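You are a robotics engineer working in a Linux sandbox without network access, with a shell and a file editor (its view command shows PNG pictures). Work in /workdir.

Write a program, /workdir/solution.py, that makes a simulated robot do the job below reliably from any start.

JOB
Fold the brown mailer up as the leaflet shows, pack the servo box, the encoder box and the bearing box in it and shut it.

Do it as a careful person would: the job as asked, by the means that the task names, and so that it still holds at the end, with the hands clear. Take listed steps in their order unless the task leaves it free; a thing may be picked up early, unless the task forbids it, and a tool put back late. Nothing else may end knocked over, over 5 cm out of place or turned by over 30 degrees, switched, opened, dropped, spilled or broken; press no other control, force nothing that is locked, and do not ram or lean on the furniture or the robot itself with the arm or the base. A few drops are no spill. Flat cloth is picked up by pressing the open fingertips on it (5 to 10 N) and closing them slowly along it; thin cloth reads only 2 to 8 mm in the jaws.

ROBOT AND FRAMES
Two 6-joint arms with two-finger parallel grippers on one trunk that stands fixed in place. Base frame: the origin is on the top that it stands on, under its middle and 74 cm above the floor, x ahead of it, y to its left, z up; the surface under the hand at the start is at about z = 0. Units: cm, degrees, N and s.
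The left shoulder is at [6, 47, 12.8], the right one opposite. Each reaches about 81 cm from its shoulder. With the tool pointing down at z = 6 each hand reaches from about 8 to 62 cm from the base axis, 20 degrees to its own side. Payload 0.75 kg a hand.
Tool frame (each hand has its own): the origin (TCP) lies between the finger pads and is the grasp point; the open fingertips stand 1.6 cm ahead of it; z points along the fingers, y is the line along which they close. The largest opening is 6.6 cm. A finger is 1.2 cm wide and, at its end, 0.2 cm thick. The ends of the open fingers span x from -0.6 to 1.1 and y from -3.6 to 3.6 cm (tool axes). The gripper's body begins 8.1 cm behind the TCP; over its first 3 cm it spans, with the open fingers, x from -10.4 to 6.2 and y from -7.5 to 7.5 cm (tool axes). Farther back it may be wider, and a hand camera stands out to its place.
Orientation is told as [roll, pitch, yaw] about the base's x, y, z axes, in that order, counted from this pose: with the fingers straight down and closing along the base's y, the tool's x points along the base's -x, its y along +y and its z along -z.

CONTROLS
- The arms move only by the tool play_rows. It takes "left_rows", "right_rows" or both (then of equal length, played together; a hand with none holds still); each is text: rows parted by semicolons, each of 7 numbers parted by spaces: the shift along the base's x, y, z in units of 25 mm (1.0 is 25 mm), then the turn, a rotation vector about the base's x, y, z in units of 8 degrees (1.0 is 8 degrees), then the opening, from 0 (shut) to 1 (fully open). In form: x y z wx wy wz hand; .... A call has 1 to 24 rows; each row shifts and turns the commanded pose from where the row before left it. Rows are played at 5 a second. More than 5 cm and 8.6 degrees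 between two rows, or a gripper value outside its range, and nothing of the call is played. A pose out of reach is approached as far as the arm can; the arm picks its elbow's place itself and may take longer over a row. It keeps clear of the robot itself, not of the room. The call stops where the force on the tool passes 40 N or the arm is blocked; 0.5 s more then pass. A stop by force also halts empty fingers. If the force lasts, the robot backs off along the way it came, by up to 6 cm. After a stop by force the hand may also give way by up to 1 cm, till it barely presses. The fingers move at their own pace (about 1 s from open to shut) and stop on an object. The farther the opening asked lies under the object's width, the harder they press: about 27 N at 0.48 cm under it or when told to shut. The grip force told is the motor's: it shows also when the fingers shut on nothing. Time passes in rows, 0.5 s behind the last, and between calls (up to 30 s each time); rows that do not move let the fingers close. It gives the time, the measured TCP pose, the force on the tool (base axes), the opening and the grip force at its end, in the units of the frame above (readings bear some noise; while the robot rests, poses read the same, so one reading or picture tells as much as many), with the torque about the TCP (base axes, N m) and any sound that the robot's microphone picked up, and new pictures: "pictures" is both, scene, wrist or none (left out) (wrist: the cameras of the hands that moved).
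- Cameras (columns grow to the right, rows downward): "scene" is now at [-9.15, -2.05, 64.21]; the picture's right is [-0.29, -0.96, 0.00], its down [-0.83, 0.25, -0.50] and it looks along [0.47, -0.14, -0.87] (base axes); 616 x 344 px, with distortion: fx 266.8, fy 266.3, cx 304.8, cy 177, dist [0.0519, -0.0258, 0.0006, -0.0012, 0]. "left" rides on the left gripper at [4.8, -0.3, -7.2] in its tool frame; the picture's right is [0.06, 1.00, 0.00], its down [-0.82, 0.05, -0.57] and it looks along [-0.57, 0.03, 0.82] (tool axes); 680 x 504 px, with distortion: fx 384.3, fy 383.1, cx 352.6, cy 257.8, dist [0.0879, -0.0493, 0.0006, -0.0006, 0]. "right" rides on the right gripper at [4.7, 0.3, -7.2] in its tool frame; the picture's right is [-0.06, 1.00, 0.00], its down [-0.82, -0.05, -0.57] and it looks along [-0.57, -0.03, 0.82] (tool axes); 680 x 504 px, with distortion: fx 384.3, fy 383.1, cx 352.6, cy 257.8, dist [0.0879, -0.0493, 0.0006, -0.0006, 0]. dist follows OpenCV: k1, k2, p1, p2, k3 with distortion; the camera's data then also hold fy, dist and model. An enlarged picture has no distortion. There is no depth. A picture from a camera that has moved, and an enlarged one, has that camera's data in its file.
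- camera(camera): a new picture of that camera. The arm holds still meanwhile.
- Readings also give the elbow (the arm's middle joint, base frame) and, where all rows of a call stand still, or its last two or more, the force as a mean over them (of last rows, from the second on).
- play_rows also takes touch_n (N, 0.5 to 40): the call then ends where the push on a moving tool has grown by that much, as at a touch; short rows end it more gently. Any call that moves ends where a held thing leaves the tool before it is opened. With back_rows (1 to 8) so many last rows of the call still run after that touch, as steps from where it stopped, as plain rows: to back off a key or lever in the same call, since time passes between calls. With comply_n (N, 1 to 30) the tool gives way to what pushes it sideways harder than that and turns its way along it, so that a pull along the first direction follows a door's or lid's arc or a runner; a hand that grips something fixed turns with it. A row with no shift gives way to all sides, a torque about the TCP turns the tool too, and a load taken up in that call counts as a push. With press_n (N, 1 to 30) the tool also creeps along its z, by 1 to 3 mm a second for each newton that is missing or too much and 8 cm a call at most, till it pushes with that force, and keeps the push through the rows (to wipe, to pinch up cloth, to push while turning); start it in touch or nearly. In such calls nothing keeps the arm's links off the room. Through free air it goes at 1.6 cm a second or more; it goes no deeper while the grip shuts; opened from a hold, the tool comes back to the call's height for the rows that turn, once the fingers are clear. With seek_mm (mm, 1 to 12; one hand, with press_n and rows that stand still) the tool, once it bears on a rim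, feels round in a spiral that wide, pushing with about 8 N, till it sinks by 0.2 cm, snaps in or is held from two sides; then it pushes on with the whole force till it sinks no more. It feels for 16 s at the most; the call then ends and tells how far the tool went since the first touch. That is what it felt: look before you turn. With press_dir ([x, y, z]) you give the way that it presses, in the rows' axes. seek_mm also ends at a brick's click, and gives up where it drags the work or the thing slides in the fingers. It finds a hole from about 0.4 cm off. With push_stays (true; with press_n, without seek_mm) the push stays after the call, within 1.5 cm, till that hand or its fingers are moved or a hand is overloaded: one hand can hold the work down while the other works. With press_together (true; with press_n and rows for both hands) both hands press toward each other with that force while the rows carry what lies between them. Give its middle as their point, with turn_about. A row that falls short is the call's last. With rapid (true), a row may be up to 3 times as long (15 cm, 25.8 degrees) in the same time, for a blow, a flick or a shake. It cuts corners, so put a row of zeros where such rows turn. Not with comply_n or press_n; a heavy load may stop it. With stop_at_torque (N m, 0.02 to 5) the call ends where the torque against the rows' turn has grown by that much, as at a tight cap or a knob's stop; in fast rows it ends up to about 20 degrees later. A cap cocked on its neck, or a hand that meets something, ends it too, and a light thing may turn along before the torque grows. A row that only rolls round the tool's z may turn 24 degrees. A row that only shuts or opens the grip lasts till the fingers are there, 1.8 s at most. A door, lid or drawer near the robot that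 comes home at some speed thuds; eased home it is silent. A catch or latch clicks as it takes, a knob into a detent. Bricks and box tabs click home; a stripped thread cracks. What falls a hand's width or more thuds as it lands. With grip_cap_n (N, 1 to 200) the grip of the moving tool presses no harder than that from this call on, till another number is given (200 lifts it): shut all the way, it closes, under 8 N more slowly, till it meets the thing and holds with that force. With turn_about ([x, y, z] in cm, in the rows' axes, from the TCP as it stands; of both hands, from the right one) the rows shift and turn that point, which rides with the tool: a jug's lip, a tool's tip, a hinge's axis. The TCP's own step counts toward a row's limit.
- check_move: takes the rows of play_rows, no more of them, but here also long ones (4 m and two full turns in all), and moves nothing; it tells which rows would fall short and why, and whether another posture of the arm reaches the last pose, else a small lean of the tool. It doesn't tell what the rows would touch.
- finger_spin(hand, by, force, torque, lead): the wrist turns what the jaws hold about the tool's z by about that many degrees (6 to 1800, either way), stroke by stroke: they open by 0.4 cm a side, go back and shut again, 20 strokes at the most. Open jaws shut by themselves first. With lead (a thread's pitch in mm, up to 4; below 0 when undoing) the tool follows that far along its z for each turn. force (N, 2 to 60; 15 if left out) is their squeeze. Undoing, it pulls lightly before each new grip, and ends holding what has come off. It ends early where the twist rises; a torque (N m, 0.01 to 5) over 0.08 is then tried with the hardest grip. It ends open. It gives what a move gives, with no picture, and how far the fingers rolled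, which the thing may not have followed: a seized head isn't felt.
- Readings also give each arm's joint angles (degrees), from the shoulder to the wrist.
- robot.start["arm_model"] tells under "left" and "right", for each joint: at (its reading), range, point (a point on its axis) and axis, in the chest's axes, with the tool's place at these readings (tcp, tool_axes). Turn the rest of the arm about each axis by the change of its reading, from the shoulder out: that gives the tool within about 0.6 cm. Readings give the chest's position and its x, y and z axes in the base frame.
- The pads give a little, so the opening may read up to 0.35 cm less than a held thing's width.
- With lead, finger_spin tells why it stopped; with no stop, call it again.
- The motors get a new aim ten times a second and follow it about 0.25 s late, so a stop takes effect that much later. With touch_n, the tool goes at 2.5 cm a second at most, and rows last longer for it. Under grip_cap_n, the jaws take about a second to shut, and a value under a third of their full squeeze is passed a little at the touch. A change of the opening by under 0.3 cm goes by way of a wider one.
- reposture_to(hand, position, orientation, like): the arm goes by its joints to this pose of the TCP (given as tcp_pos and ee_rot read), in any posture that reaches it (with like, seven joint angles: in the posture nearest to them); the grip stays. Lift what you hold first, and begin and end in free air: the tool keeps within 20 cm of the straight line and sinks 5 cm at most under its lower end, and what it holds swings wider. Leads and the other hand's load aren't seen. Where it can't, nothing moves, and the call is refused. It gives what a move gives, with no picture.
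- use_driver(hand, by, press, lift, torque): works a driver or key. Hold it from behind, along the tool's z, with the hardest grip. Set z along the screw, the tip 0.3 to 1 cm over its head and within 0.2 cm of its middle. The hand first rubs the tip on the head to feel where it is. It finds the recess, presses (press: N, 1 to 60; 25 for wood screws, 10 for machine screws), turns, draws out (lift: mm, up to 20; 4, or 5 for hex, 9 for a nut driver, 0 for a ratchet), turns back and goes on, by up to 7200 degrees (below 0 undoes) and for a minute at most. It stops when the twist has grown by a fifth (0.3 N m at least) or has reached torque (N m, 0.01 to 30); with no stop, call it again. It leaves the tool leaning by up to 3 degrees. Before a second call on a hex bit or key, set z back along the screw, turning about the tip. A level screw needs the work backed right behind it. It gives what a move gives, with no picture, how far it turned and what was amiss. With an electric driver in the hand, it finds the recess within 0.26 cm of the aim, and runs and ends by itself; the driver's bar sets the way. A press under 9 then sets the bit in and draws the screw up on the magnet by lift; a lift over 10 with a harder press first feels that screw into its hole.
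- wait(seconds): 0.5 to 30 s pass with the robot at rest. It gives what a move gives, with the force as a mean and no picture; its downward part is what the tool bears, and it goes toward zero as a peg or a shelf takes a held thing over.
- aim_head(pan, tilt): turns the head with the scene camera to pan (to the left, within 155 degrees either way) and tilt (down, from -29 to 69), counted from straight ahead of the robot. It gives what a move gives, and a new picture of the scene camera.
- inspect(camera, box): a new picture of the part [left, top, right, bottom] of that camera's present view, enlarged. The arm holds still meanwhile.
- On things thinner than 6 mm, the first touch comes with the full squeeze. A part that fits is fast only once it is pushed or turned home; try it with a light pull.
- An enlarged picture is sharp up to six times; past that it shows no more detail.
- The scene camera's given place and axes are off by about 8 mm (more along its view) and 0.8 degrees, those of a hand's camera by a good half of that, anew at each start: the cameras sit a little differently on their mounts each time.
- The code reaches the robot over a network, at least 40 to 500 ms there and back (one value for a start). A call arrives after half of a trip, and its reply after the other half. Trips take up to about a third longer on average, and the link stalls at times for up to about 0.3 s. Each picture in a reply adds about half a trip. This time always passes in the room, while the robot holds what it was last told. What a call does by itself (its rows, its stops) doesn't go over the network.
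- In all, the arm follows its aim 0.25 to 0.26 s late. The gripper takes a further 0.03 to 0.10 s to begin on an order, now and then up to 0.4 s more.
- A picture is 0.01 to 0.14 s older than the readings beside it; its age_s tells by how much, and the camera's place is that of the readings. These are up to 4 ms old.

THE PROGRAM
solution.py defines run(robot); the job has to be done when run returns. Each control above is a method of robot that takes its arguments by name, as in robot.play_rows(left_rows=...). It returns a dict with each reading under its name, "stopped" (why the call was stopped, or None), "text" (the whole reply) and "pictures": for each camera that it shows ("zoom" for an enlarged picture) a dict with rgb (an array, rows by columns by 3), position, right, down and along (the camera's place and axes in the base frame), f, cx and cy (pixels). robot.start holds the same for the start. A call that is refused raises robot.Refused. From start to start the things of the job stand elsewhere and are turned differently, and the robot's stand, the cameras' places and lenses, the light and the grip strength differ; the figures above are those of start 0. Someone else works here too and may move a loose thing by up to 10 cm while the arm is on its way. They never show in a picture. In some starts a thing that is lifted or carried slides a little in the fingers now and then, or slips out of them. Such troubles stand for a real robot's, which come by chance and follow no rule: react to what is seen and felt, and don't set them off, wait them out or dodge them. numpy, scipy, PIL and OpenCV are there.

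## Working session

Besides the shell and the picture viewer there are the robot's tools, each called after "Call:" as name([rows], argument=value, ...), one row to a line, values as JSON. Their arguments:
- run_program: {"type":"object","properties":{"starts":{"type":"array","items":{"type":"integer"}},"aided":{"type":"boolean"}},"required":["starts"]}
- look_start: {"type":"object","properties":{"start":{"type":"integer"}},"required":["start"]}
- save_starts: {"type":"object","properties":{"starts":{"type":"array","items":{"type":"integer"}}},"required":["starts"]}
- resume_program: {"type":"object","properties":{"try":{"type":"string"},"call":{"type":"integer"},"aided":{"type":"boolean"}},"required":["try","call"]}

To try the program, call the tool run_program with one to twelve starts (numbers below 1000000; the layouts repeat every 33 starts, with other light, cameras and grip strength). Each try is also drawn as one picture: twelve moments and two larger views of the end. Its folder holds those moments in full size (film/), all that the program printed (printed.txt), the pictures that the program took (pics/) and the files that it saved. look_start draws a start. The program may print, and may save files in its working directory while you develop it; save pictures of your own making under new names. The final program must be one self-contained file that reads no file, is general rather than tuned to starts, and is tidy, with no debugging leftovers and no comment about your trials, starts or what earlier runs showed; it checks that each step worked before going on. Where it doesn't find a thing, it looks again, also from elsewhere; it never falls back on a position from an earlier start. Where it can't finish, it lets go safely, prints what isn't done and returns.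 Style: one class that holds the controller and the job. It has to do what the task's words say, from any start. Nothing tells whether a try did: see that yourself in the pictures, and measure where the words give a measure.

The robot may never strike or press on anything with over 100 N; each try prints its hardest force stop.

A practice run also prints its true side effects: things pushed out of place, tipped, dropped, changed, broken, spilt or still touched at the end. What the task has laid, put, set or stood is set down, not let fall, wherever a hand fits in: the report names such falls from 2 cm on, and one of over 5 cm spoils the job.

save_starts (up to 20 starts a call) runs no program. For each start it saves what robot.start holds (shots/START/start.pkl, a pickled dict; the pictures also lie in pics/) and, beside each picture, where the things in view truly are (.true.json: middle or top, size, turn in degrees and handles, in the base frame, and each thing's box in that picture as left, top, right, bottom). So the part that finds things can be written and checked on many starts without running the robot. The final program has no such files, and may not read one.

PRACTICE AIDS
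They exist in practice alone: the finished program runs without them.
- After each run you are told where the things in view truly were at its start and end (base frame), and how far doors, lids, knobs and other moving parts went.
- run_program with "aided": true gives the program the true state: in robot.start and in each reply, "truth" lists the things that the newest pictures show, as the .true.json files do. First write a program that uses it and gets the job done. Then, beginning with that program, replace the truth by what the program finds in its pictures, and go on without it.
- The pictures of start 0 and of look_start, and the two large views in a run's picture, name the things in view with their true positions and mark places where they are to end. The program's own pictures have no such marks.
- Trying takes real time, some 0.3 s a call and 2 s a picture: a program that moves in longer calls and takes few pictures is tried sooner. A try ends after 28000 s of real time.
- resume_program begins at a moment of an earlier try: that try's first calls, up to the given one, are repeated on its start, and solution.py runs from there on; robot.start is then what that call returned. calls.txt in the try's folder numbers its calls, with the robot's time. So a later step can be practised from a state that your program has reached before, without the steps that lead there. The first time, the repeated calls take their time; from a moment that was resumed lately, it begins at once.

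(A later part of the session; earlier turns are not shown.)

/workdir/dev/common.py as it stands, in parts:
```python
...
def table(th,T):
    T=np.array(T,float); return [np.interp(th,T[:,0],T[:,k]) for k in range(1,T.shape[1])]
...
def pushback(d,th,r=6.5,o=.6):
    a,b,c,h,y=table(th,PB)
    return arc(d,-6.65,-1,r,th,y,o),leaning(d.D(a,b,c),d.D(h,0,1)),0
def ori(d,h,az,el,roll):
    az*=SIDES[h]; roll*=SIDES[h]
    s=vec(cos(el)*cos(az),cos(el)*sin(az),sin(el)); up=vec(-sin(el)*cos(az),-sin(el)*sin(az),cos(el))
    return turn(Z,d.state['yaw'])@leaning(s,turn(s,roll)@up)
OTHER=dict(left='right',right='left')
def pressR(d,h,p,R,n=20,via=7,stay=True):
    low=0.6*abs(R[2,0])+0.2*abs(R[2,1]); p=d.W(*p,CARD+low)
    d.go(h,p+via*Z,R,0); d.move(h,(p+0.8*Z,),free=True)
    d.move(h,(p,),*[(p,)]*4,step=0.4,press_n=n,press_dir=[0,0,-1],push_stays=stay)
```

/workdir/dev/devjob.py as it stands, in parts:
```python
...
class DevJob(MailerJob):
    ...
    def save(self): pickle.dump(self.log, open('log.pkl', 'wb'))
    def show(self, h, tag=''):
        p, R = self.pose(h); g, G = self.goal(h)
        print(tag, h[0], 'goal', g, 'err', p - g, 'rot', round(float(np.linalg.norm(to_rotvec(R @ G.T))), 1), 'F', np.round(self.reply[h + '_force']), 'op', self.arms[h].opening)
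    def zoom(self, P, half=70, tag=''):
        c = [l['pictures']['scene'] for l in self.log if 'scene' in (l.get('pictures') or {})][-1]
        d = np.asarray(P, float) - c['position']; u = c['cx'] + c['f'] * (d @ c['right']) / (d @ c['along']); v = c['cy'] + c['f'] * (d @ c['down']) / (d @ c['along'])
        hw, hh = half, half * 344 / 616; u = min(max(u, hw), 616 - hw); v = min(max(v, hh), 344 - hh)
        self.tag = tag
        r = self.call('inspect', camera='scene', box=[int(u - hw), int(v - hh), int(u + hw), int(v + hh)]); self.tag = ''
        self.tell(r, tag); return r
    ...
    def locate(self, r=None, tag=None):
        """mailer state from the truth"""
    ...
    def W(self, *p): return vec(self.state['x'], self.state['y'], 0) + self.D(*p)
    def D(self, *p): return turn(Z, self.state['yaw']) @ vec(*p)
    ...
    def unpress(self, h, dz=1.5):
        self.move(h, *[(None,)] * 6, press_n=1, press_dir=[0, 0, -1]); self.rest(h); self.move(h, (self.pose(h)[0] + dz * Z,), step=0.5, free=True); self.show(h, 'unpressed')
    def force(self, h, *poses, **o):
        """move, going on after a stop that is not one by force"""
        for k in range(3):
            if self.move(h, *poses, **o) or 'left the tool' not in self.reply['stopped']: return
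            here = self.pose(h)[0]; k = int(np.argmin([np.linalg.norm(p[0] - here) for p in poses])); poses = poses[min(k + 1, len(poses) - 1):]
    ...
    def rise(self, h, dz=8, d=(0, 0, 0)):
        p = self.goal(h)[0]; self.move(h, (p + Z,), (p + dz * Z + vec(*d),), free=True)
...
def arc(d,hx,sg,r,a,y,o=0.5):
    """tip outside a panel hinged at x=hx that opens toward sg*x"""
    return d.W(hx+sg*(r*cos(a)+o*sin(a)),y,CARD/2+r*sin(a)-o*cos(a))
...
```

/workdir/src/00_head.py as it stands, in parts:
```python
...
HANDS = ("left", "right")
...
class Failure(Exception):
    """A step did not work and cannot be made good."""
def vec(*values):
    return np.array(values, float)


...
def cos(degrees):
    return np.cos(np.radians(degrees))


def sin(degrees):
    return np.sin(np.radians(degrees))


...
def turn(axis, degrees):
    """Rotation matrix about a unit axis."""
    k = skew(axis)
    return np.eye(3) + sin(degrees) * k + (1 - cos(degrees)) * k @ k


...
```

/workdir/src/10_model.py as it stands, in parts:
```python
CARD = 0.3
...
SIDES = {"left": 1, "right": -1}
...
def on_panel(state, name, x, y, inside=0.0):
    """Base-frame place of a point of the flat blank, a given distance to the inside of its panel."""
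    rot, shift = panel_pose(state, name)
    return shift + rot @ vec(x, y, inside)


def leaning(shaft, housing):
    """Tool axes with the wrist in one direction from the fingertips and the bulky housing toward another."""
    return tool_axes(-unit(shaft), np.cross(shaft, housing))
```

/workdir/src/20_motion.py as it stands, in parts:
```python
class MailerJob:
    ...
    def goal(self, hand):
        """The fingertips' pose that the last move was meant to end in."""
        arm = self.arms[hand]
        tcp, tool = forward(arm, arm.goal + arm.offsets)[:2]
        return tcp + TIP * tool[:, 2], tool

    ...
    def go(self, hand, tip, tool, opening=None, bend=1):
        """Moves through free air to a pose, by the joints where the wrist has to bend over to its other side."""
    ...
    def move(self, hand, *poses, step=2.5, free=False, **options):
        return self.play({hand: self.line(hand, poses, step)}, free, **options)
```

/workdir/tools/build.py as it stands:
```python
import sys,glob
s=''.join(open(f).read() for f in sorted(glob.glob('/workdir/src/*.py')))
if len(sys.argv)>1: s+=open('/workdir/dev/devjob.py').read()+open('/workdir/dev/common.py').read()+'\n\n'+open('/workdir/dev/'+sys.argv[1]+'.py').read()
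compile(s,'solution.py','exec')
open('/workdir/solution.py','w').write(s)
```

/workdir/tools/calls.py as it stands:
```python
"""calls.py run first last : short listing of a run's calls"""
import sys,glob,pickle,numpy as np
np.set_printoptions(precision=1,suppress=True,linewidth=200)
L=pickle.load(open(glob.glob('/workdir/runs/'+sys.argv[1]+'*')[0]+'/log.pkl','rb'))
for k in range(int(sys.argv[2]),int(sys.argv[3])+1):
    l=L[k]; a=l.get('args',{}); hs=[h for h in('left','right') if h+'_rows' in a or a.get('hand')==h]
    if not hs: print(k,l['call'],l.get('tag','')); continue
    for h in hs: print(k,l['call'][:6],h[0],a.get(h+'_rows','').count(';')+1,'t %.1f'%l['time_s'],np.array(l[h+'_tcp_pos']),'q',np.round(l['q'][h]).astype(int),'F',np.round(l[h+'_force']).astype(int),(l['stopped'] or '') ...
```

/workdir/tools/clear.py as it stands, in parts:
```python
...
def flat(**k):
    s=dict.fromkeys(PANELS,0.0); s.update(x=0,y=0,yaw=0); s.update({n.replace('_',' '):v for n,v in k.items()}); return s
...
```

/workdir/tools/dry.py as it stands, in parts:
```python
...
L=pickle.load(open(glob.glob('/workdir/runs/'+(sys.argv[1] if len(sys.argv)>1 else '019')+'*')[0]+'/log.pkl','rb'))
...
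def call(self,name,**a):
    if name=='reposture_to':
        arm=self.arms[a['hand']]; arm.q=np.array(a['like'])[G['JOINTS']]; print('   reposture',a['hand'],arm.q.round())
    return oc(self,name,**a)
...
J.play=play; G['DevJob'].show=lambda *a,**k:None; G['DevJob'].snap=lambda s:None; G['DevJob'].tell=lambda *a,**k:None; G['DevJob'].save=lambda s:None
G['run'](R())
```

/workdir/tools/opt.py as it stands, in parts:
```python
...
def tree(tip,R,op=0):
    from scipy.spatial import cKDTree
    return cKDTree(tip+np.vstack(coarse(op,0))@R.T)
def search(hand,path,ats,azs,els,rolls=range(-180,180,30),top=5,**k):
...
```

```bash
cd /workdir; cat > /tmp/c1.py <<'EOF'
exec(open('/workdir/tools/opt.py').read())
ats=[(29.4,0),(35.5,0)]
E={f'{s} {w} ear':90 for s in SIDES for w in('front','back')}
def st(**k):
    s=flat(**{'back':75,'front':82,**k}); return {**E,**{n:v for n,v in s.items() if v or n not in E}}
print('holder')
for p in ((0,1),(0,3),(1,3),(0,5)):
    print(p)
    search('left',[(st(back=90,front=90,left_outer=50),vec(*p,.5)),(st(back=90,front=90,left_outer=50),vec(*p,2.5))],ats,range(30,151,20),(50,60,70,80,90),top=4,skip=('floor',))
print('hook')
for y in (22.5,24.5):
    path=[(st(),vec(5.3,y,-2.6)),(st(),vec(8,y+1.5,-2.6)),(st(),vec(8,y+2,3))]
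    search('left',path,ats,range(0,91,15),(15,25,35,45),bare=1.0,edge=3.65,top=6)
EOF
python3 /tmp/c1.py
```

```text
holder
(0, 1)
   0.89 az 50 el 70 roll 150  body:LfrontE
   0.87 az 50 el 70 roll 30  body:front
   0.81 az 30 el 70 roll -180  reach
   0.74 az 30 el 70 roll 30  body:front
(0, 3)
   1.56 az 30 el 80 roll 150  arm:tuck
   1.55 az 30 el 80 roll -180  arm:tuck
   1.53 az 50 el 80 roll 120  arm:tuck
   1.53 az 50 el 80 roll 150  arm:tuck
(1, 3)
   2.07 az 50 el 80 roll 150  body:LfrontE
   1.75 az 70 el 80 roll 120  arm:tuck
   1.52 az 50 el 80 roll 120  body:front
   1.47 az 70 el 70 roll 150  body:LfrontE
(0, 5)
   2.15 az 50 el 80 roll 150  body:lid
   2.06 az 30 el 80 roll 150  body:LfrontE
   1.89 az 50 el 80 roll 120  body:LfrontE
   1.87 az 30 el 80 roll -180  body:Lwing
hook
   1.40 az 60 el 15 roll 60  fin:Linner
   1.30 az 45 el 15 roll -60  limit
   1.30 az 45 el 15 roll 0  limit
   1.30 az 45 el 15 roll -90  limit
   1.30 az 45 el 15 roll 30  limit
   1.30 az 45 el 15 roll -120  limit
   2.07 az 60 el 15 roll 60  table
   1.80 az 45 el 25 roll -90  fin:Linner
   1.75 az 45 el 25 roll 90  fin:Linner
   1.72 az 60 el 15 roll -60  table
   1.70 az 60 el 15 roll 120  table
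   1.67 az 45 el 25 roll 60  fin:Linner
```

```bash
cd /workdir; cat >> dev/common.py <<'EOF'
def must(d,ok):
    if not ok: d.zoom((30,0,3),110,'stopped'); raise Failure('stopped')
def ear(d,h,wall,top=160,hold=20):
    sg=SIDES[h]; sx=1 if wall=='front' else -1; st=dict(d.state); w0=st[wall]
    def at(ph,r=5.0):
        st[wall]=np.interp(ph,(0,40,100,150),(w0,88,88,80)); st[f'{h} {wall} ear']=ph
        az=np.interp(ph,(20,90,150),(70,85,105) if sx>0 else (95,85,62))
        return on_panel(st,f'{h} {wall} ear',sx*10.15,sg*(10.5+r),-0.7),ori(d,h,az,40,90),0
    p,R,_=at(-22); out=d.D(0,sg,0)
    must(d,d.go(h,p+4*out+8*Z,R,0)); must(d,d.move(h,(p+4*out+Z,),(p+3*out,),free=True)); must(d,d.move(h,(p,),step=1))
    must(d,d.move(h,*[at(a) for a in range(-10,top+1,10)],step=1)); d.locate(tag=f'{h} {wall} ear')
    d.call('wait',seconds=hold)
    must(d,d.move(h,*[at(a) for a in range(top-10,69,-16)],step=1.5)); must(d,d.move(h,(d.goal(h)[0]+4*out+2*Z,),(d.goal(h)[0]+8*out+8*Z,),free=True)); d.locate(tag='free')
def sidewall(d,h):
    sg=SIDES[h]
    def P(x,y,z): return d.W(x,sg*y,z)
    R=ori(d,h,50,25,90)
    must(d,d.go(h,P(9,27,8),R,0)); must(d,d.move(h,(P(9,27,0),),(P(8.3,26.5,-2.6),),free=True)); must(d,d.move(h,(P(5.3,24.3,-2.6),),(P(5.2,24.2,0),),step=0.6)); d.locate(tag='under')
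    def up(th):
        r,x,az,el=table(th,((0,13.4,5.2,50,25),(25,13.2,4.5,55,22),(50,12.3,2.5,80,15),(70,11,1,90,15),(90,9.6,1,90,15)))
        return P(x,10.82+r*cos(th)+.4*sin(th),.15+r*sin(th)-.4*cos(th)),ori(d,h,az,el,90),0
    must(d,d.move(h,*[up(a) for a in range(5,81,5)],step=1.2)); d.zoom((33,sg*10,5),90,'80')
    def roll(ps,r=4.5):
        c2=vec(10.82-.66*sin(ps/2),7.48+.66*cos(ps/2)); Ti=c2+r*vec(-sin(ps),cos(ps))+.2*vec(cos(ps),sin(ps))
        el,=table(ps,((0,14),(45,32),(90,62),(120,84),(135,90))); w=vec(sin(el),-cos(el))
        op=min(6.5,max(0,(11.0-Ti[0])/w[0])); m=Ti+op/2*w
        return P(1,*m),ori(d,h,90,el,90),op
    t,R,op=roll(0); must(d,d.move(h,(t+d.D(0,sg*1.5,0),R,op),(t+d.D(0,sg*1.5,0),R,op),roll(0),step=1)); d.zoom((33,sg*10,5),90,'0')
    for a,b in ((0,60),(60,120),(120,160)):
        d.force(h,*[roll(p) for p in range(a+5,b+1,5)],step=1); d.zoom((33,sg*10,5),90,str(b)); d.show(h)
    d.force(h,*[roll(p) for p in range(165,181,5)],step=1); t,R,op=roll(180); d.force(h,(t,R,0)); d.zoom((33,sg*10,5),90,'shut'); d.show(h)
EOF
cat > dev/e23.py <<'EOF'
def run(robot):
    d = DevJob(robot,('036',129))
    try:
        EDGE=39.1; d.locate()
        d.drag('right',EDGE-3.3,0,at=(0,-3),via=3,lean=.4)
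        for h in HANDS:
            o=OTHER[h]; pressR(d,o,(0.5,SIDES[o]*4),ori(d,o,60,72,135),via=11); d.locate(tag='held')
            for wall in ('back','front'): ear(d,h,wall)
            if h=='left': d.unpress(o); d.move(o,(d.goal(o)[0]+10*Z,),(d.goal(o)[0]+vec(0,SIDES[o]*14,11),),free=True)
        sidewall(d,'right')
    finally: d.save()
EOF
python3 - <<'EOF'
s=open('/workdir/tools/dry.py').read()
s=s.replace("G['run'](R())","""od=G['DevJob'].drag
def drag(self,h,x,y,yaw=0,**a):
    od(self,h,x,y,yaw,**a)
    for t in L[k]['truth']:
        if t['name']=='brown mailer': t['centre']=[x,y,.2]; t['yaw']=yaw+90
    self.locate()
G['DevJob'].drag=drag
G['run'](R())""")
open('/workdir/tools/dry.py','w').write(s)
EOF
python3 tools/build.py e23 && python3 tools/dry.py 036 129
```

```text
(no output)
```

Call:
resume_program(try="036_start1", call=129, aided=true)

```text
start 1: the program ran to its end; ended at 465 s after 72 calls; force stops 1, the hardest at 40 N; side effects: spares is still touched; spares left side is still touched; spares left inner is still touched; picture: runs/037_start1/film.png
truly, at the start (base frame, cm): brown mailer middle [19.6, -4.1, 0.2], turned 90.0 degrees; servo box middle [28.1, -50.8, 0.9], turned 49.0 degrees; brown mailer inside top [19.2, -4.2, 0.3], turned 90.0 degrees; encoder box middle [31.8, 18.3, 0.8], turned 112.0 degrees; bearing box middle [1.8, 20.1, 0.8], turned 39.0 degrees; brown mailer right front ear middle [29.6, 9.4, 0.2], turned to -0.0 degrees (shut 90.0, open 0.0); brown mailer right outer wall middle [19.4, 10.4, 0.2], turned to -0.0 degrees (shut 90.0, open 0.0); brown mailer front wall middle [29.8, -4.1, 0.2], turned to 0.0 degrees (shut 90.0, open 0.0); brown mailer right wall top middle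 [19.4, 14.3, 0.2], turned to 0.0 degrees (shut 90.0, open 0.0); brown mailer left front ear middle [29.8, -17.6, 0.2], turned to -0.0 degrees (shut 90.0, open 0.0); brown mailer right inner wall middle [19.4, 18.3, 0.2], turned to 0.0 degrees (shut 90.0, open 0.0); brown mailer left inner wall middle [19.7, -26.6, 0.2], turned to 0.0 degrees (shut 90.0, open 0.0); brown mailer left wall top middle [19.7, -22.6, 0.2], turned to 0.0 degrees (shut 90.0, open 0.0); brown mailer left outer wall middle [19.7, -18.6, 0.2], turned to 0.0 degrees (shut 90.0, open 0.0); brown mailer right back ear middle [9.3, 9.3, 0.2], turned to 0.0 degrees (shut 90.0, open 0.0); brown mailer back wall middle [9.2, -4.2, 0.2], turned to -0.0 degrees (shut 90.0, open 0.0)
truly, at the end (base frame, cm): brown mailer middle [35.8, 0.1, 0.2], turned 88.0 degrees; servo box middle [28.1, -50.8, 0.9], turned 49.0 degrees; encoder box middle [-1.6, 29.2, 0.8], turned 80.0 degrees; bearing box middle [1.8, 20.1, 0.8], turned 39.0 degrees; brown mailer left wall top middle [35.4, -10.4, 7.8], turned to 12.0 degrees (shut 90.0, open 0.0); brown mailer left inner wall middle [35.5, -6.7, 7.5], turned to 84.7 degrees (shut 90.0, open 0.0); brown mailer left outer wall middle [35.4, -10.6, 3.8], turned to 92.3 degrees (shut 90.0, open 0.0); brown mailer left front ear middle [40.2, -10.2, 4.4], turned to 98.3 degrees (shut 90.0, open 0.0); brown mailer right front ear middle [41.0, 10.2, 4.4], turned to 91.8 degrees (shut 90.0, open 0.0); brown mailer front wall middle [43.5, -0.3, 3.6], turned to 73.1 degrees (shut 90.0, open 0.0); brown mailer left back ear middle [30.0, -9.9, 4.6], turned to 96.2 degrees (shut 90.0, open 0.0); brown mailer right back ear middle [30.9, 10.9, 4.6], turned to 88.1 degrees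 (shut 90.0, open 0.0); brown mailer right outer wall middle [36.4, 14.5, 0.2], turned to 0.0 degrees (shut 90.0, open 0.0); brown mailer back wall middle [27.7, 0.4, 3.5], turned to 65.7 degrees (shut 90.0, open 0.0); brown mailer right wall top middle [36.6, 18.5, 0.2], turned to 0.1 degrees (shut 90.0, open 0.0); brown mailer left lid wing middle [22.9, -11.9, 12.8], turned to 0.2 degrees (shut 90.0, open 0.0)
truly, parts that move: brown mailer right front ear turns from 90 (shut) to 0 (open) degrees: -0 at the start, -12.9 to 153.6 on the way, 91.8 at the end; brown mailer right outer wall turns from 90 (shut) to 0 (open) degrees: -0 at the start, -0 to 0.1 on the way, 0 at the end; brown mailer front wall turns from 90 (shut) to 0 (open) degrees: 0 at the start, -1.4 to 141.3 on the way, 73.1 at the end; brown mailer right wall top turns from 90 (shut) to 0 (open) degrees: 0 at the start, 0 to 1.1 on the way, 0.1 at the end; brown mailer left front ear turns from 90 (shut) to 0 (open) degrees: -0 at the start, -12.9 to 155.9 on the way, 98.3 at the end; brown mailer right inner wall turns from 90 (shut) to 0 (open) degrees: 0 at the start, -0.1 to 0 on the way, -0.1 at the end; brown mailer left inner wall turns from 90 (shut) to 0 (open) degrees: 0 at the start, 0 to 98.2 on the way, 84.7 at the end; brown mailer left wall top turns from 90 (shut) to 0 (open) degrees: 0 at the start, 0 to 28.7 on the way, 12 at the end
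 front=82 ([36.0, 1.3, 0.2], 89.0, 0)
  #146 left back ear Lbackear=148 Lfrontear=-1 Rbackear=-1 Rfrontear=-1 back=67 front=82 ([36.0, 1.3, 0.2], 89.0, 0)
  #150 free Lbackear=88 Rbackear=-1 Rfrontear=-1 back=64 front=82 ([36.0, 1.4, 0.2], 89.0, 0)
  #155 left front ear Lbackear=88 Lfrontear=151 Rbackear=-1 Rfrontear=-1 back=64 front=73 ([36.0, 1.4, 0.2], 89.0, 0)
  #159 free Lbackear=88 Lfrontear=92 Rbackear=-1 Rfrontear=-1 back=64 front=73 ([36.0, 1.4, 0.2], 89.0, 0)
unpressed r goal [36.13 -2.88  1.92] err [-0.39 -0.61 -1.4 ] rot 2.2 F [ 1.  0. -7.] op 0.01
  #166 held Lbackear=88 Lfrontear=92 Rbackear=-1 Rfrontear=-1 back=65 front=73 ([35.8, 0.3, 0.2], 89.0, 0)
  #171 right back ear Lbackear=88 Lfrontear=92 Rbackear=154 Rfrontear=-1 back=71 front=73 ([35.9, 0.3, 0.2], 89.0, 0)
  #175 free Lbackear=88 Lfrontear=92 Rbackear=91 back=66 front=73 ([35.9, 0.2, 0.2], 89.0, 0)
  #180 right front ear Lbackear=88 Lfrontear=92 Rbackear=91 Rfrontear=154 back=66 front=74 ([35.9, 0.2, 0.2], 89.0, 0)
  #184 free Lbackear=88 Lfrontear=92 Rbackear=91 Rfrontear=93 back=66 front=74 ([35.9, 0.1, 0.2], 89.0, 0)
  #188 under Lbackear=88 Lfrontear=92 Rbackear=91 Rfrontear=93 Rinner=3 Router=6 Rwalltop=3 back=66 front=74 ([35.9, 0.1, 0.2], 89.0, 0)
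  #190 80 Lbackear=88 Lfrontear=92 Rbackear=91 Rfrontear=93 Rinner=4 Router=78 Rwalltop=5 back=66 front=74 ([35.8, 0.1, 0.2], 88.0, 0)
  #192 0 Lbackear=88 Lfrontear=92 Rbackear=91 Rfrontear=93 Rinner=4 Router=88 Rwalltop=4 back=66 front=74 ([35.8, 0.1, 0.2], 88.0, 0)
  #194 60 Lbackear=88 Lfrontear=92 Rbackear=105 Rfrontear=110 Rinner=14 Router=95 Rwalltop=29 back=66 front=74 ([35.8, 0.1, 0.2], 88.0, 0)
 r goal [36.75 -8.76  8.08] err [0.26 0.13 0.79] rot 1.0 F [ 2. -2. -5.] op 6.32
  #196 120 Lbackear=88 Lfrontear=92 Rbackear=104 Rfrontear=113 Rinner=79 Router=96 Rwalltop=14 back=66 front=74 ([35.8, 0.1, 0.2], 88.0, 0)
 r goal [36.75 -8.54  5.48] err [0.23 0.46 1.72] rot 2.1 F [-11. -12.  11.] op 4.79
  #198 160 Lbackear=88 Lfrontear=92 Rbackear=96 Rfrontear=98 Rinner=94 Router=93 Rwalltop=4 back=65 front=73 ([35.8, 0.1, 0.2], 88.0, 0)
 r goal [36.73 -9.64  3.43] err [0.24 1.11 3.87] rot 4.7 F [ 4. 11. 21.] op 4.38
STOP 200 stopped in row 1 (right hand): the force on the tool passed its limit at 40 N (the readings are
  #201 shut Lbackear=88 Lfrontear=92 Rbackear=99 Rfrontear=102 Rinner=83 Router=94 Rwalltop=12 back=66 front=73 ([35.8, 0.1, 0.2], 88.0, 0)
 r goal [36.99 -8.93  7.39] err [0. 0. 0.] rot 0.0 F [-2. -3.  1.] op 5.52
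```

```bash
cd /workdir
cat > /tmp/c1.py <<'EOF'
exec(open('/workdir/tools/opt.py').read())
ats=[(29.5,-16),(23.5,-16)]
print('side holder for the back wall')
for p in ((1.8,-14.5),(1.8,-16),(3,-16)):
    print(p); path=[(flat(back=w,left_back_ear=-e,right_back_ear=-e),vec(*p,.7)) for w,e in ((50,0),(90,0),(120,0),(135,5),(147,25),(158,38))]
    search('right',path,ats,range(-110,-29,20),(45,55,65,75),top=4,skip=('right outer','right top','right inner'))
print('holder for the front wall')
R2=leaning(vec(.45,-.6,.66),vec(0,1,1)); T=[tree(vec(6.65+5.6*cos(a)+.5*sin(a),0,.15+5.6*sin(a)-.5*cos(a)),R2) for a in (120,160)]
for p in ((-2.3,5),(-2.3,7),(-2.3,9),(-3,8)):
    print(p); path=[(flat(back=92,front=w,left_front_ear=-e,right_front_ear=-e,left_back_ear=-15),vec(*p,.7)) for w,e in ((90,0),(120,0),(135,5),(147,25),(158,38))]
    search('left',path,ats,range(50,111,10),(35,45,55,65),top=4,skip=('floor',),others=T)
EOF
python3 /tmp/c1.py
```

```text
side holder for the back wall
(1.8, -14.5)
   1.70 az -90 el 45 roll 150  body:Rwing
   1.50 az -90 el 45 roll -150  table
   1.43 az -90 el 45 roll -30  body:Rwing
   1.34 az -90 el 45 roll -180  table
(1.8, -16)
   2.04 az -90 el 45 roll -30  body:Rwing
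   2.00 az -50 el 45 roll -60  body:Rwing
   1.81 az -90 el 45 roll 60  table
   1.70 az -90 el 45 roll -120  body:Rwing
(3, -16)
   2.23 az -90 el 45 roll -30  body:Rwing
   2.02 az -50 el 45 roll -60  table
   1.93 az -70 el 45 roll -30  body:Rwing
   1.86 az -70 el 45 roll 120  table
holder for the front wall
(-2.3, 5)
   0.38 az 60 el 65 roll 120  fin:front
   0.01 az 60 el 65 roll 150  body:LfrontE
   0.00 az 70 el 55 roll 120  body:LfrontE
   -0.12 az 50 el 65 roll 150  fin:front
(-2.3, 7)
   0.38 az 60 el 65 roll 150  fin:front
   0.38 az 60 el 65 roll 120  fin:front
   0.27 az 70 el 55 roll 120  body:Lwing
   0.27 az 80 el 55 roll 150  body:Lwing
(-2.3, 9)
   1.20 az 80 el 45 roll 90  fin:LfrontE
   0.78 az 80 el 55 roll 150  fin:LfrontE
   0.76 az 80 el 55 roll 90  body:Lwing
   0.69 az 90 el 45 roll 90  body:LbackE
(-3, 8)
   0.67 az 80 el 45 roll 90  body:Lwing
   0.57 az 70 el 55 roll 150  body:LfrontE
   0.54 az 50 el 65 roll 150  body:Lwing
   0.49 az 80 el 45 roll 150  body:Lwing
```

```bash
cd /workdir; cat > dev/e24.py <<'EOF'
def run(robot):
    d = DevJob(robot,('035',77))
    try:
        EDGE=39.1; d.locate()
        d.move('right',(d.goal('right')[0]+d.D(3,-12,3),),free=True)
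        pressR(d,'right',(2.5,-16),ori(d,'right',80,48,30),n=25,via=4); d.locate(tag='held')
        t,R,o=pushback(d,d.state['back']-10); d.go('left',t+d.D(0,13,2),R,0,-1); d.move('left',(t+d.D(0,10,0),),free=True); d.move('left',(t,),step=1.5)
        must(d,d.move('left',*[pushback(d,a) for a in range(45,101,5)],step=1)); d.locate(tag='100')
        must(d,d.move('left',*[pushback(d,a) for a in range(105,131,5)],step=1)); d.zoom((26,-15,6),110,'130')
        must(d,d.move('left',*[pushback(d,a) for a in range(135,156,5)],step=1)); d.locate(tag='155'); d.show('left')
        must(d,d.move('left',*[pushback(d,a) for a in range(158,168,3)],step=1)); d.zoom((26,-15,6),110,'167'); d.show('left')
        d.call('wait',seconds=25); d.locate(tag='held')
        d.move('left',*[pushback(d,a) for a in range(160,75,-8)],step=1.5)
        t=d.goal('left')[0]; d.move('left',(t+d.D(-2,10,0),),(t+d.D(-2,16,3),),free=True); d.unpress('right'); d.locate(tag='free')
        d.move('right',(d.goal('right')[0]+d.D(2,-6,9),),(d.goal('right')[0]+d.D(12,-2,9),),free=True)
        y=8.5; R=leaning(d.D(.5,-.7,.52),d.D(0,1,1))
        d.go('right',d.W(15.8,y,8),R,0)
        R=ori(d,'left',85,58,90); d.go('left',d.W(-1.5,24,12),R,0); pressR(d,'left',(-1.5,16.3),R,n=25,via=5); d.locate(tag='held')
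        must(d,d.move('right',(d.W(15.8,y,0),),(d.W(15.3,y,-2.8),),free=True))
        must(d,d.move('right',(d.W(12.6,y,-2.5),),(d.W(12.2,y,0.5),),step=0.5)); d.locate(tag='under')
        R2=leaning(d.D(.45,-.6,.66),d.D(0,1,1))
        must(d,d.move('right',*[(arc(d,6.65,1,5.6,a,y),) for a in range(10,91,5)],step=1.2)); d.zoom((30,-15,5),110,'F90')
        must(d,d.move('right',(arc(d,6.65,1,5.6,90,y),R2),*[(arc(d,6.65,1,5.6,a,y),) for a in range(95,156,5)],step=1.2)); d.show('right'); d.locate(tag='F155')
        must(d,d.move('right',*[(arc(d,6.65,1,5.6,a,y),) for a in range(158,174,3)],step=1.2)); d.show('right'); d.zoom((30,-15,5),110,'F173')
        d.call('wait',seconds=25); d.locate(tag='held')
        d.move('right',*[(arc(d,6.65,1,5.6,a,y),) for a in range(160,69,-10)],step=1.2); d.rise('right',12,(2,-10,0)); d.unpress('left'); d.locate(tag='free')
    finally: d.save()
EOF
python3 tools/build.py e24 && python3 tools/dry.py 035 77
```

```text
  WARN right reach 56 q5min 79 jump 5 [ 24.  50.  55.  61.  89. -84.] [48. -9. 10.]
   reposture left [ 47.   6. 107.  33.  49.  22.]
  WARN right reach 56 q5min 82 jump 2 [ 25.  60.  58.  62.  82. -94.] [47. -9. -1.]
  WARN right reach 55 q5min 79 jump 2 [ 26.  50.  71.  63.  80. -96.] [44. -9.  3.]
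```

Call:
resume_program(try="035_start1", call=77, aided=true)

```text
start 1: the program crashed; ended at 191 s after 19 calls; force stops 1, the hardest at 43 N; side effects: spares left side is still touched; spares lid is still touched; picture: runs/038_start1/film.png
truly, at the start (base frame, cm): brown mailer middle [19.6, -4.1, 0.2], turned 90.0 degrees; servo box middle [28.1, -50.8, 0.9], turned 49.0 degrees; brown mailer inside top [19.2, -4.2, 0.3], turned 90.0 degrees; encoder box middle [31.8, 18.3, 0.8], turned 112.0 degrees; bearing box middle [1.8, 20.1, 0.8], turned 39.0 degrees; brown mailer right front ear middle [29.6, 9.4, 0.2], turned to -0.0 degrees (shut 90.0, open 0.0); brown mailer right outer wall middle [19.4, 10.4, 0.2], turned to -0.0 degrees (shut 90.0, open 0.0); brown mailer front wall middle [29.8, -4.1, 0.2], turned to 0.0 degrees (shut 90.0, open 0.0); brown mailer right wall top middle [19.4, 14.3, 0.2], turned to 0.0 degrees (shut 90.0, open 0.0); brown mailer left front ear middle [29.8, -17.6, 0.2], turned to -0.0 degrees (shut 90.0, open 0.0); brown mailer right inner wall middle [19.4, 18.3, 0.2], turned to 0.0 degrees (shut 90.0, open 0.0); brown mailer left inner wall middle [19.7, -26.6, 0.2], turned to 0.0 degrees (shut 90.0, open 0.0); brown mailer left wall top middle [19.7, -22.6, 0.2], turned to 0.0 degrees (shut 90.0, open 0.0); brown mailer left outer wall middle [19.7, -18.6, 0.2], turned to 0.0 degrees (shut 90.0, open 0.0); brown mailer right back ear middle [9.3, 9.3, 0.2], turned to 0.0 degrees (shut 90.0, open 0.0); brown mailer back wall middle [9.2, -4.2, 0.2], turned to -0.0 degrees (shut 90.0, open 0.0)
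truly, at the end (base frame, cm): brown mailer middle [44.3, -20.4, 0.1], turned 36.0 degrees; servo box middle [28.1, -50.8, 0.9], turned 49.0 degrees; brown mailer inside top [44.1, -20.0, 0.3], turned 36.0 degrees; encoder box middle [-1.6, 29.2, 0.8], turned 80.0 degrees; bearing box middle [1.8, 20.1, 0.8], turned 39.0 degrees; brown mailer back wall middle [40.0, -14.4, 3.7], turned to 78.1 degrees (shut 90.0, open 0.0); brown mailer left wall top middle [29.4, -31.3, 0.2], turned to 1.0 degrees (shut 90.0, open 0.0); brown mailer left outer wall middle [32.6, -28.9, 0.2], turned to -0.4 degrees (shut 90.0, open 0.0); brown mailer left inner wall middle [26.2, -33.6, 0.3], turned to 0.0 degrees (shut 90.0, open 0.0); brown mailer left front ear middle [39.4, -36.5, 0.2], turned to 1.1 degrees (shut 90.0, open 0.0); brown mailer left back ear middle [29.1, -22.4, 3.7], turned to -0.1 degrees (shut 90.0, open 0.0); brown mailer lid middle [38.9, -12.8, 13.7], turned to 1.5 degrees (shut 90.0, open 0.0); brown mailer right back ear middle [51.2, -6.9, 3.6], turned to 10.4 degrees (shut 90.0, open 0.0); brown mailer right lid wing middle [49.0, -5.5, 13.7], turned to 1.3 degrees (shut 90.0, open 0.0); brown mailer left lid wing middle [28.9, -20.2, 13.8], turned to 0.3 degrees (shut 90.0, open 0.0); brown mailer right outer wall middle [56.0, -11.8, 0.0], turned to -0.2 degrees (shut 90.0, open 0.0)
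truly, parts that move: brown mailer right front ear turns from 90 (shut) to 0 (open) degrees: -0 at the start, -0 to -0 on the way, 0 at the end; brown mailer right outer wall turns from 90 (shut) to 0 (open) degrees: -0 at the start, -1.5 to 0.1 on the way, -0.2 at the end; brown mailer front wall turns from 90 (shut) to 0 (open) degrees: 0 at the start, -1.2 to 0 on the way, 0 at the end; brown mailer right wall top turns from 90 (shut) to 0 (open) degrees: 0 at the start, -0.1 to 1.7 on the way, 0.4 at the end; brown mailer left front ear turns from 90 (shut) to 0 (open) degrees: -0 at the start, -0 to 1.4 on the way, 1.1 at the end; brown mailer right inner wall turns from 90 (shut) to 0 (open) degrees: 0 at the start, 0 to 0 on the way, -0 at the end; brown mailer left inner wall turns from 90 (shut) to 0 (open) degrees: 0 at the start, 0 to 0 on the way, 0 at the end; brown mailer left wall top turns from 90 (shut) to 0 (open) degrees: 0 at the start, -0.1 to 1.6 on the way, 1 at the end
STOP 82 stopped in row 4 (right hand): the force on the tool passed its limit at 43 N (the readings are
  #83 held Lbackear=8 Rwalltop=2 ([30.5, -15.0, 0.2], 88.0, 0)
  #88 100 Lbackear=10 Llidwing=1 Louter=-1 Rfrontear=1 Router=1 Rwalltop=1 back=75 ([32.5, -15.0, 0.4], 82.0, 1)
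  #90 130 Lbackear=10 Llidwing=1 Rfrontear=1 Rwalltop=1 back=76 lid=1 ([37.5, -16.0, 0.2], 64.0, 0)
  #92 155 Lbackear=10 Llidwing=1 Rfrontear=1 Rwalltop=1 back=79 lid=1 ([38.7, -16.4, 0.2], 60.0, 0)
 l goal [ 31.78 -12.88   3.44] err [-0.13 -0.05 -0.13] rot 0.5 F [-6. 13.  8.] op 0.01
  #94 167 Lbackear=10 Llidwing=1 Rfrontear=1 Rwalltop=1 back=78 lid=2 ([44.2, -20.3, 0.1], 37.0, 0)
 l goal [ 39.31 -14.44   2.2 ] err [ 0.03  0.04 -0.05] rot 0.5 F [-11.  17.   6.] op 0.01
  #96 held Lbackear=10 Llidwing=1 Rfrontear=1 Rwalltop=1 back=78 lid=2 ([44.3, -20.4, 0.1], 36.0, 0)
Traceback (most recent call last):
  File "solution.py", line 504, in run
    d.move('left',*[pushback(d,a) for a in range(160,75,-8)],step=1.5)
    ~~~~~~^^^^^^^^^^^^^^^^^^^^^^^^^^^^^^^^^^^^^^^^^^^^^^^^^^^^^^^^^^^^
  File "solution.py", line 327, in move
    return self.play({hand: self.line(hand, poses, step)}, free, **options)
                            ~~~~~~~~~^^^^^^^^^^^^^^^^^^^
  File "solution.py", line 241, in line
    raise Failure(f"the {hand} hand cannot reach {np.round(to_tip, 1)}")
<run_path>.Failure: the left hand cannot reach [ 45.5 -18.6   2.9]
```

```bash
cd /workdir; python3 tools/calls.py 038 79 82; cat >> dev/common.py <<'EOF'
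def pressR(d,h,p,R,n=20,via=7,stay=True):
    low=0.6*abs(R[2,0])+0.2*abs(R[2,1]); p=d.W(*p,CARD+low)
    must(d,d.go(h,p+via*Z,R,0)); must(d,d.move(h,(p+1.5*Z,),free=True)); must(d,d.move(h,(p+0.6*Z,),step=.5,free=True))
    for k,m in ((6,4),(0.7*n,3),(n,4)):
        must(d,d.move(h,*[(None,)]*k if False else [(None,)]*m,press_n=k,press_dir=[0,0,-1],push_stays=stay and k==n)); d.show(h,'press %d'%k)
EOF
sed -i 's/n=25/n=20/g' dev/e24.py; sed -i "s/d.zoom((26,-15,6),110,'130')/d.zoom((26,-15,6),110,'130'); d.locate(); must(d,abs(d.state['yaw'])<12)/" dev/e24.py; python3 tools/build.py e24 && python3 tools/dry.py 035 77 >/dev/null
```

```text
79 play_r r 6 t 143.8 [ 32.2 -28.2   8.9] q [ 23  -2 123  24  58   9] F [12  6 -3]  
80 play_r r 13 t 147.0 [ 33.  -32.6   5.7] q [   2    4  134   51   59 -100] F [3 1 5]  
81 play_r r 2 t 148.0 [ 32.8 -32.6   2.9] q [   2    9  136   54   56 -106] F [2 0 7]  
82 play_r r 6 t 149.3 [ 33.3 -32.3   2.6] q [   2   10  136   58   55 -110] F [0 0 2] stopped in row 4 (right hand): the force 
```

Call:
resume_program(try="035_start1", call=77, aided=true)

```text
start 1: the program ran to its end; ended at 267 s after 55 calls; force stops 0; side effects: none; picture: runs/039_start1/film.png
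truly, at the start (base frame, cm): brown mailer middle [19.6, -4.1, 0.2], turned 90.0 degrees; servo box middle [28.1, -50.8, 0.9], turned 49.0 degrees; brown mailer inside top [19.2, -4.2, 0.3], turned 90.0 degrees; encoder box middle [31.8, 18.3, 0.8], turned 112.0 degrees; bearing box middle [1.8, 20.1, 0.8], turned 39.0 degrees; brown mailer right front ear middle [29.6, 9.4, 0.2], turned to -0.0 degrees (shut 90.0, open 0.0); brown mailer right outer wall middle [19.4, 10.4, 0.2], turned to -0.0 degrees (shut 90.0, open 0.0); brown mailer front wall middle [29.8, -4.1, 0.2], turned to 0.0 degrees (shut 90.0, open 0.0); brown mailer right wall top middle [19.4, 14.3, 0.2], turned to 0.0 degrees (shut 90.0, open 0.0); brown mailer left front ear middle [29.8, -17.6, 0.2], turned to -0.0 degrees (shut 90.0, open 0.0); brown mailer right inner wall middle [19.4, 18.3, 0.2], turned to 0.0 degrees (shut 90.0, open 0.0); brown mailer left inner wall middle [19.7, -26.6, 0.2], turned to 0.0 degrees (shut 90.0, open 0.0); brown mailer left wall top middle [19.7, -22.6, 0.2], turned to 0.0 degrees (shut 90.0, open 0.0); brown mailer left outer wall middle [19.7, -18.6, 0.2], turned to 0.0 degrees (shut 90.0, open 0.0); brown mailer right back ear middle [9.3, 9.3, 0.2], turned to 0.0 degrees (shut 90.0, open 0.0); brown mailer back wall middle [9.2, -4.2, 0.2], turned to -0.0 degrees (shut 90.0, open 0.0)
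truly, at the end (base frame, cm): brown mailer middle [30.9, -15.6, 0.2], turned 76.0 degrees; servo box middle [28.1, -50.8, 0.9], turned 49.0 degrees; encoder box middle [-1.6, 29.2, 0.8], turned 80.0 degrees; bearing box middle [1.8, 20.1, 0.8], turned 39.0 degrees; brown mailer right wall top middle [35.3, 2.3, 0.2], turned to 1.0 degrees (shut 90.0, open 0.0); brown mailer right outer wall middle [34.4, -1.6, 0.2], turned to -0.0 degrees (shut 90.0, open 0.0); brown mailer right inner wall middle [36.3, 6.1, 0.3], turned to 0.5 degrees (shut 90.0, open 0.0); brown mailer right back ear middle [26.7, -0.8, 3.6], turned to -15.7 degrees (shut 90.0, open 0.0); brown mailer right front ear middle [42.0, -5.3, 3.9], turned to -42.1 degrees (shut 90.0, open 0.0); brown mailer right lid wing middle [26.5, -1.7, 14.0], turned to -0.7 degrees (shut 90.0, open 0.0); brown mailer front wall middle [36.9, -17.1, 3.8], turned to 96.5 degrees (shut 90.0, open 0.0); brown mailer back wall middle [24.2, -14.0, 3.8], turned to 86.6 degrees (shut 90.0, open 0.0); brown mailer lid middle [23.6, -13.8, 13.9], turned to -0.4 degrees (shut 90.0, open 0.0); brown mailer tuck flap middle [22.9, -13.6, 23.7], turned to -0.2 degrees (shut 90.0, open 0.0); brown mailer left lid wing middle [20.6, -25.9, 14.0], turned to 0.3 degrees (shut 90.0, open 0.0); brown mailer left outer wall middle [27.4, -29.7, 0.2], turned to 0.0 degrees (shut 90.0, open 0.0)
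truly, parts that move: brown mailer right front ear turns from 90 (shut) to 0 (open) degrees: -0 at the start, -74.4 to -0 on the way, -42.1 at the end; brown mailer right outer wall turns from 90 (shut) to 0 (open) degrees: -0 at the start, -2.5 to 1.5 on the way, -0 at the end; brown mailer front wall turns from 90 (shut) to 0 (open) degrees: 0 at the start, 0 to 161.3 on the way, 96.5 at the end; brown mailer right wall top turns from 90 (shut) to 0 (open) degrees: 0 at the start, 0 to 1 on the way, 1 at the end; brown mailer left front ear turns from 90 (shut) to 0 (open) degrees: -0 at the start, -74.4 to 1.2 on the way, -42.1 at the end; brown mailer right inner wall turns from 90 (shut) to 0 (open) degrees: 0 at the start, 0 to 0.6 on the way, 0.5 at the end; brown mailer left inner wall turns from 90 (shut) to 0 (open) degrees: 0 at the start, 0 to 0 on the way, -0 at the end; brown mailer left wall top turns from 90 (shut) to 0 (open) degrees: 0 at the start, -0.1 to 1.1 on the way, 1 at the end
20 r goal [ 32.04 -31.58   1.31] err [ 0.48  0.36 -0.56] rot 2.6 F [-9. -6. 30.] op 0.0
  #86 held Lbackear=8 Rwalltop=1 ([30.4, -15.2, 0.2], 88.0, 0)
  #91 100 Lbackear=10 Llidwing=-1 Rfrontear=1 Rwalltop=1 back=88 lid=-1 ([31.0, -15.0, 0.2], 87.0, 0)
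  #93 130 Lbackear=5 Llidwing=-1 Louter=-2 Rfrontear=1 Router=1 Rwalltop=1 back=124 lid=1 ([31.1, -15.0, 0.3], 86.0, 1)
  #96 155 Lbackear=-5 Llidwing=-1 Rbackear=-6 Rfrontear=1 Rwalltop=1 back=140 lid=1 ([31.6, -15.1, 0.2], 85.0, 0)
 l goal [ 30.23 -12.93   3.44] err [-0.78 -0.59  1.22] rot 1.3 F [-12.  20.  14.] op 0.0
  #98 167 Lbackear=-15 Llidwing=-1 Rbackear=-15 Rfrontear=1 Rwalltop=1 back=144 lid=1 ([32.4, -15.2, 0.2], 83.0, 0)
 l goal [ 31.32 -13.07   2.2 ] err [-0.71 -0.84  2.15] rot 2.0 F [-15.  24.  19.] op 0.0
  #100 held Lbackear=-40 Llidwing=-1 Rbackear=-40 Rfrontear=1 Rwalltop=1 back=151 lid=1 ([32.5, -15.2, 0.2], 83.0, 0)
unpressed r goal [ 32.73 -31.37   2.26] err [-0.68 -0.2  -0.58] rot 1.7 F [  4.   0. -10.] op 0.0
  #105 free Lbackear=-16 Linner=1 Llidwing=-1 Rbackear=-20 Rfrontear=1 Rwalltop=1 ([32.1, -15.4, 0.2], 81.0, 0)
press 6 l goal [33.17  0.93  1.01] err [ 0.32 -0.22 -0.23] rot 0.9 F [ 10. -11.  -3.] op 0.0
press 14 l goal [33.17  0.93  1.01] err [ 0.3  -0.33 -0.55] rot 2.2 F [ 4. -3.  6.] op 0.0
press 20 l goal [33.17  0.93  1.01] err [ 0.55 -1.02 -0.71] rot 4.1 F [-7. 10. 19.] op 0.0
  #116 held Lbackear=-16 Linner=1 Llidwing=-1 Rfrontear=1 back=87 ([32.4, -16.1, 0.2], 81.0, 0)
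  #119 under Lbackear=-16 Linner=1 Llidwing=-1 Louter=2 Lwalltop=1 Rfrontear=1 back=87 front=20 ([31.8, -16.6, 0.5], 79.0, 2)
  #121 F90 Lbackear=-16 Lfrontear=-1 Linner=1 Llidwing=-1 Lwalltop=1 Rfrontear=1 back=87 front=79 ([30.9, -16.7, 0.2], 76.0, 0)
 r goal [35.18 -8.6   2.97] err [0.79 0.09 1.29] rot 1.7 F [ 5. -5. 17.] op 0.0
  #123 F155 Lbackear=-16 Lfrontear=-4 Linner=1 Llidwing=-1 Lwalltop=1 Rfrontear=-4 back=87 front=139 ([30.9, -16.7, 0.2], 76.0, 0)
 r goal [34.07 -8.73  1.33] err [1.53 0.28 2.48] rot 3.8 F [10. -4. 23.] op 0.0
  #125 F173 Lbackear=-16 Lfrontear=-17 Linner=1 Llidwing=-1 Lwalltop=1 Rfrontear=-17 back=87 front=145 ([30.9, -16.7, 0.2], 76.0, 0)
  #127 held Lbackear=-16 Lfrontear=-74 Llidwing=-1 Lwalltop=1 Rfrontear=-74 back=87 front=161 ([30.9, -16.7, 0.2], 76.0, 0)
unpressed l goal [33.75 -0.52  1.77] err [-0.01  0.89 -1.43] rot 2.3 F [  6. -10.  -8.] op 0.0
  #132 free Lbackear=-16 Lfrontear=-42 Llidwing=-1 Lwalltop=1 Rfrontear=-42 back=87 front=96 ([30.9, -15.6, 0.2], 76.0, 0)
```

```bash
cd /workdir
cat >> dev/common.py <<'EOF'
def ear(d,h,wall,top=160,hold=20,u=3.0):
    sg=SIDES[h]; sx=1 if wall=='front' else -1; st=dict(d.state); w0=st[wall]; e0=min(0,st[f'{h} {wall} ear'])
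    def at(ph,r=5.0):
        st[wall]=np.interp(ph,(0,40,100,150),(w0,90,90,84)); st[f'{h} {wall} ear']=ph
        az=np.interp(ph,(-60,-20,20,90,150),(35,65,70,85,105) if sx>0 else (125,100,95,85,62))
        return on_panel(st,f'{h} {wall} ear',sx*(6.65+u),sg*(10.5+r),-0.7),ori(d,h,az,40,90),0
    p,R,_=at(e0-22); out=d.D(sx*sin(-e0),sg*cos(e0),0)
    must(d,d.go(h,p+4*out+8*Z,R,0)); must(d,d.move(h,(p+4*out+Z,),(p+3*out,),free=True)); must(d,d.move(h,(p,),step=1)); out=d.D(0,sg,0)
    must(d,d.move(h,*[at(a) for a in np.arange(top,e0-15,-10)[::-1]],step=1)); d.locate(tag=f'{h} {wall} ear')
    d.call('wait',seconds=hold)
    must(d,d.move(h,*[at(a) for a in range(top-10,69,-16)],step=1.5)); must(d,d.move(h,(d.goal(h)[0]+4*out+2*Z,),(d.goal(h)[0]+8*out+8*Z,),free=True)); d.locate(tag='free')
def nudge(d,h,wall,hold=10):
    sg=SIDES[h]; sx=1 if wall=='front' else -1; R=ori(d,h,65 if sx>0 else 112,35,90)
    def P(x,y,z): return d.W(sx*x,sg*y,z)
    must(d,d.go(h,P(10,17,10 if sx>0 else 7),R,0)); must(d,d.move(h,(P(10,14,5),),(P(9.7,9,5),),free=True)); must(d,d.move(h,(P(6.9,9,5),),step=.5)); d.locate(tag='nudge')
    d.call('wait',seconds=hold); must(d,d.move(h,(P(9.7,9,5),),step=.4)); must(d,d.move(h,(P(10,14,5),),(P(8,20,8),),free=True)); d.locate(tag='free')
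def carry(d,h,x,y,yaw=0):
    sg=SIDES[h]; R=leaning(d.D(0,sg*sin(22),cos(22)),d.D(0,-sg,0)); p=d.W(6.65,sg*4,3.8)
    must(d,d.go(h,p+9*Z,R,4)); must(d,d.move(h,(p+4.5*Z,),free=True)); must(d,d.move(h,(p,),step=1)); d.move(h,(p,R,0)); d.locate(tag='pinched')
    T=turn(Z,yaw-d.state['yaw']); to=vec(x,y,0)+T@(p-d.W(0,0,0))
    must(d,d.move(h,(to+0.1*Z,T@R),step=1)); d.move(h,(None,None,4)); must(d,d.move(h,(to+9*Z,),step=1.5)); d.locate(tag='carried')
EOF
cat > dev/e25.py <<'EOF'
def run(robot):
    d = DevJob(robot,('039',132))
    try:
        EDGE=39.1; d.locate()
        d.move('left',(d.goal('left')[0]+vec(2,8,8),),(d.goal('left')[0]+vec(0,28,14),),free=True)
        carry(d,'right',EDGE-3.5,0)
        for h in HANDS:
            o=OTHER[h]; pressR(d,o,(0.5,SIDES[o]*4),ori(d,o,60,72,135),via=11); d.locate(tag='held')
            for wall in ('back','front'): ear(d,h,wall)
            if h=='left': d.unpress(o); d.move(o,(d.goal(o)[0]+10*Z,),(d.goal(o)[0]+vec(0,SIDES[o]*14,11),),free=True)
        nudge(d,'right','front'); nudge(d,'right','back')
        d.move('right',(d.W(8,-24,10),),free=True)
        sidewall(d,'right')
    finally: d.save()
EOF
sed -i "s/; d.show(h,'press %d'%k)//" dev/common.py
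python3 tools/build.py e25 && python3 tools/dry.py 039 132 | head
```

```text
Traceback (most recent call last):
  File "/workdir/tools/dry.py", line 34, in <module>
    G['run'](R())
    ~~~~~~~~^^^^^
  File "<string>", line 526, in run
  File "<string>", line 502, in ear
  File "<string>", line 317, in go
  File "<string>", line 256, in posture
Failure: the left hand cannot reach [47.9 -4.4 11.7]
```

```bash
cd /workdir; python3 - <<'EOF'
s=open('/workdir/tools/dry.py').read()
s=s.replace("G['run'](R())","""if 'carry' in G:
    oc2=G['carry']
    def carry(d,h,x,y,yaw=0,**a):
        oc2(d,h,x,y,yaw,**a)
        for t in L[k]['truth']:
            if t['name']=='brown mailer': t['centre']=[x,y,.2]; t['yaw']=yaw+90
        d.locate()
    G['carry']=carry
G['run'](R())""")
open('/workdir/tools/dry.py','w').write(s)
EOF
python3 tools/dry.py 039 132 | head
```

```text
  WARN left reach 21 q5min 15 jump 24 [ 50.  -3. 154. 143.  24. -68.] [24. 18.  4.]
  WARN left reach 43 q5min 25 jump 18 [ 39.  27. 103.  63.  58. -29.] [32.  7.  5.]Traceback (most recent call last):
  File "/workdir/tools/dry.py", line 42, in <module>
    G['run'](R())
    ~~~~~~~~^^^^^
  File "<string>", line 526, in run
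  File "<string>", line 502, in ear
  File "<string>", line 317, in go
  File "<string>", line 256, in posture
Failure: the left hand cannot reach [49.4 15.  11.7]
```

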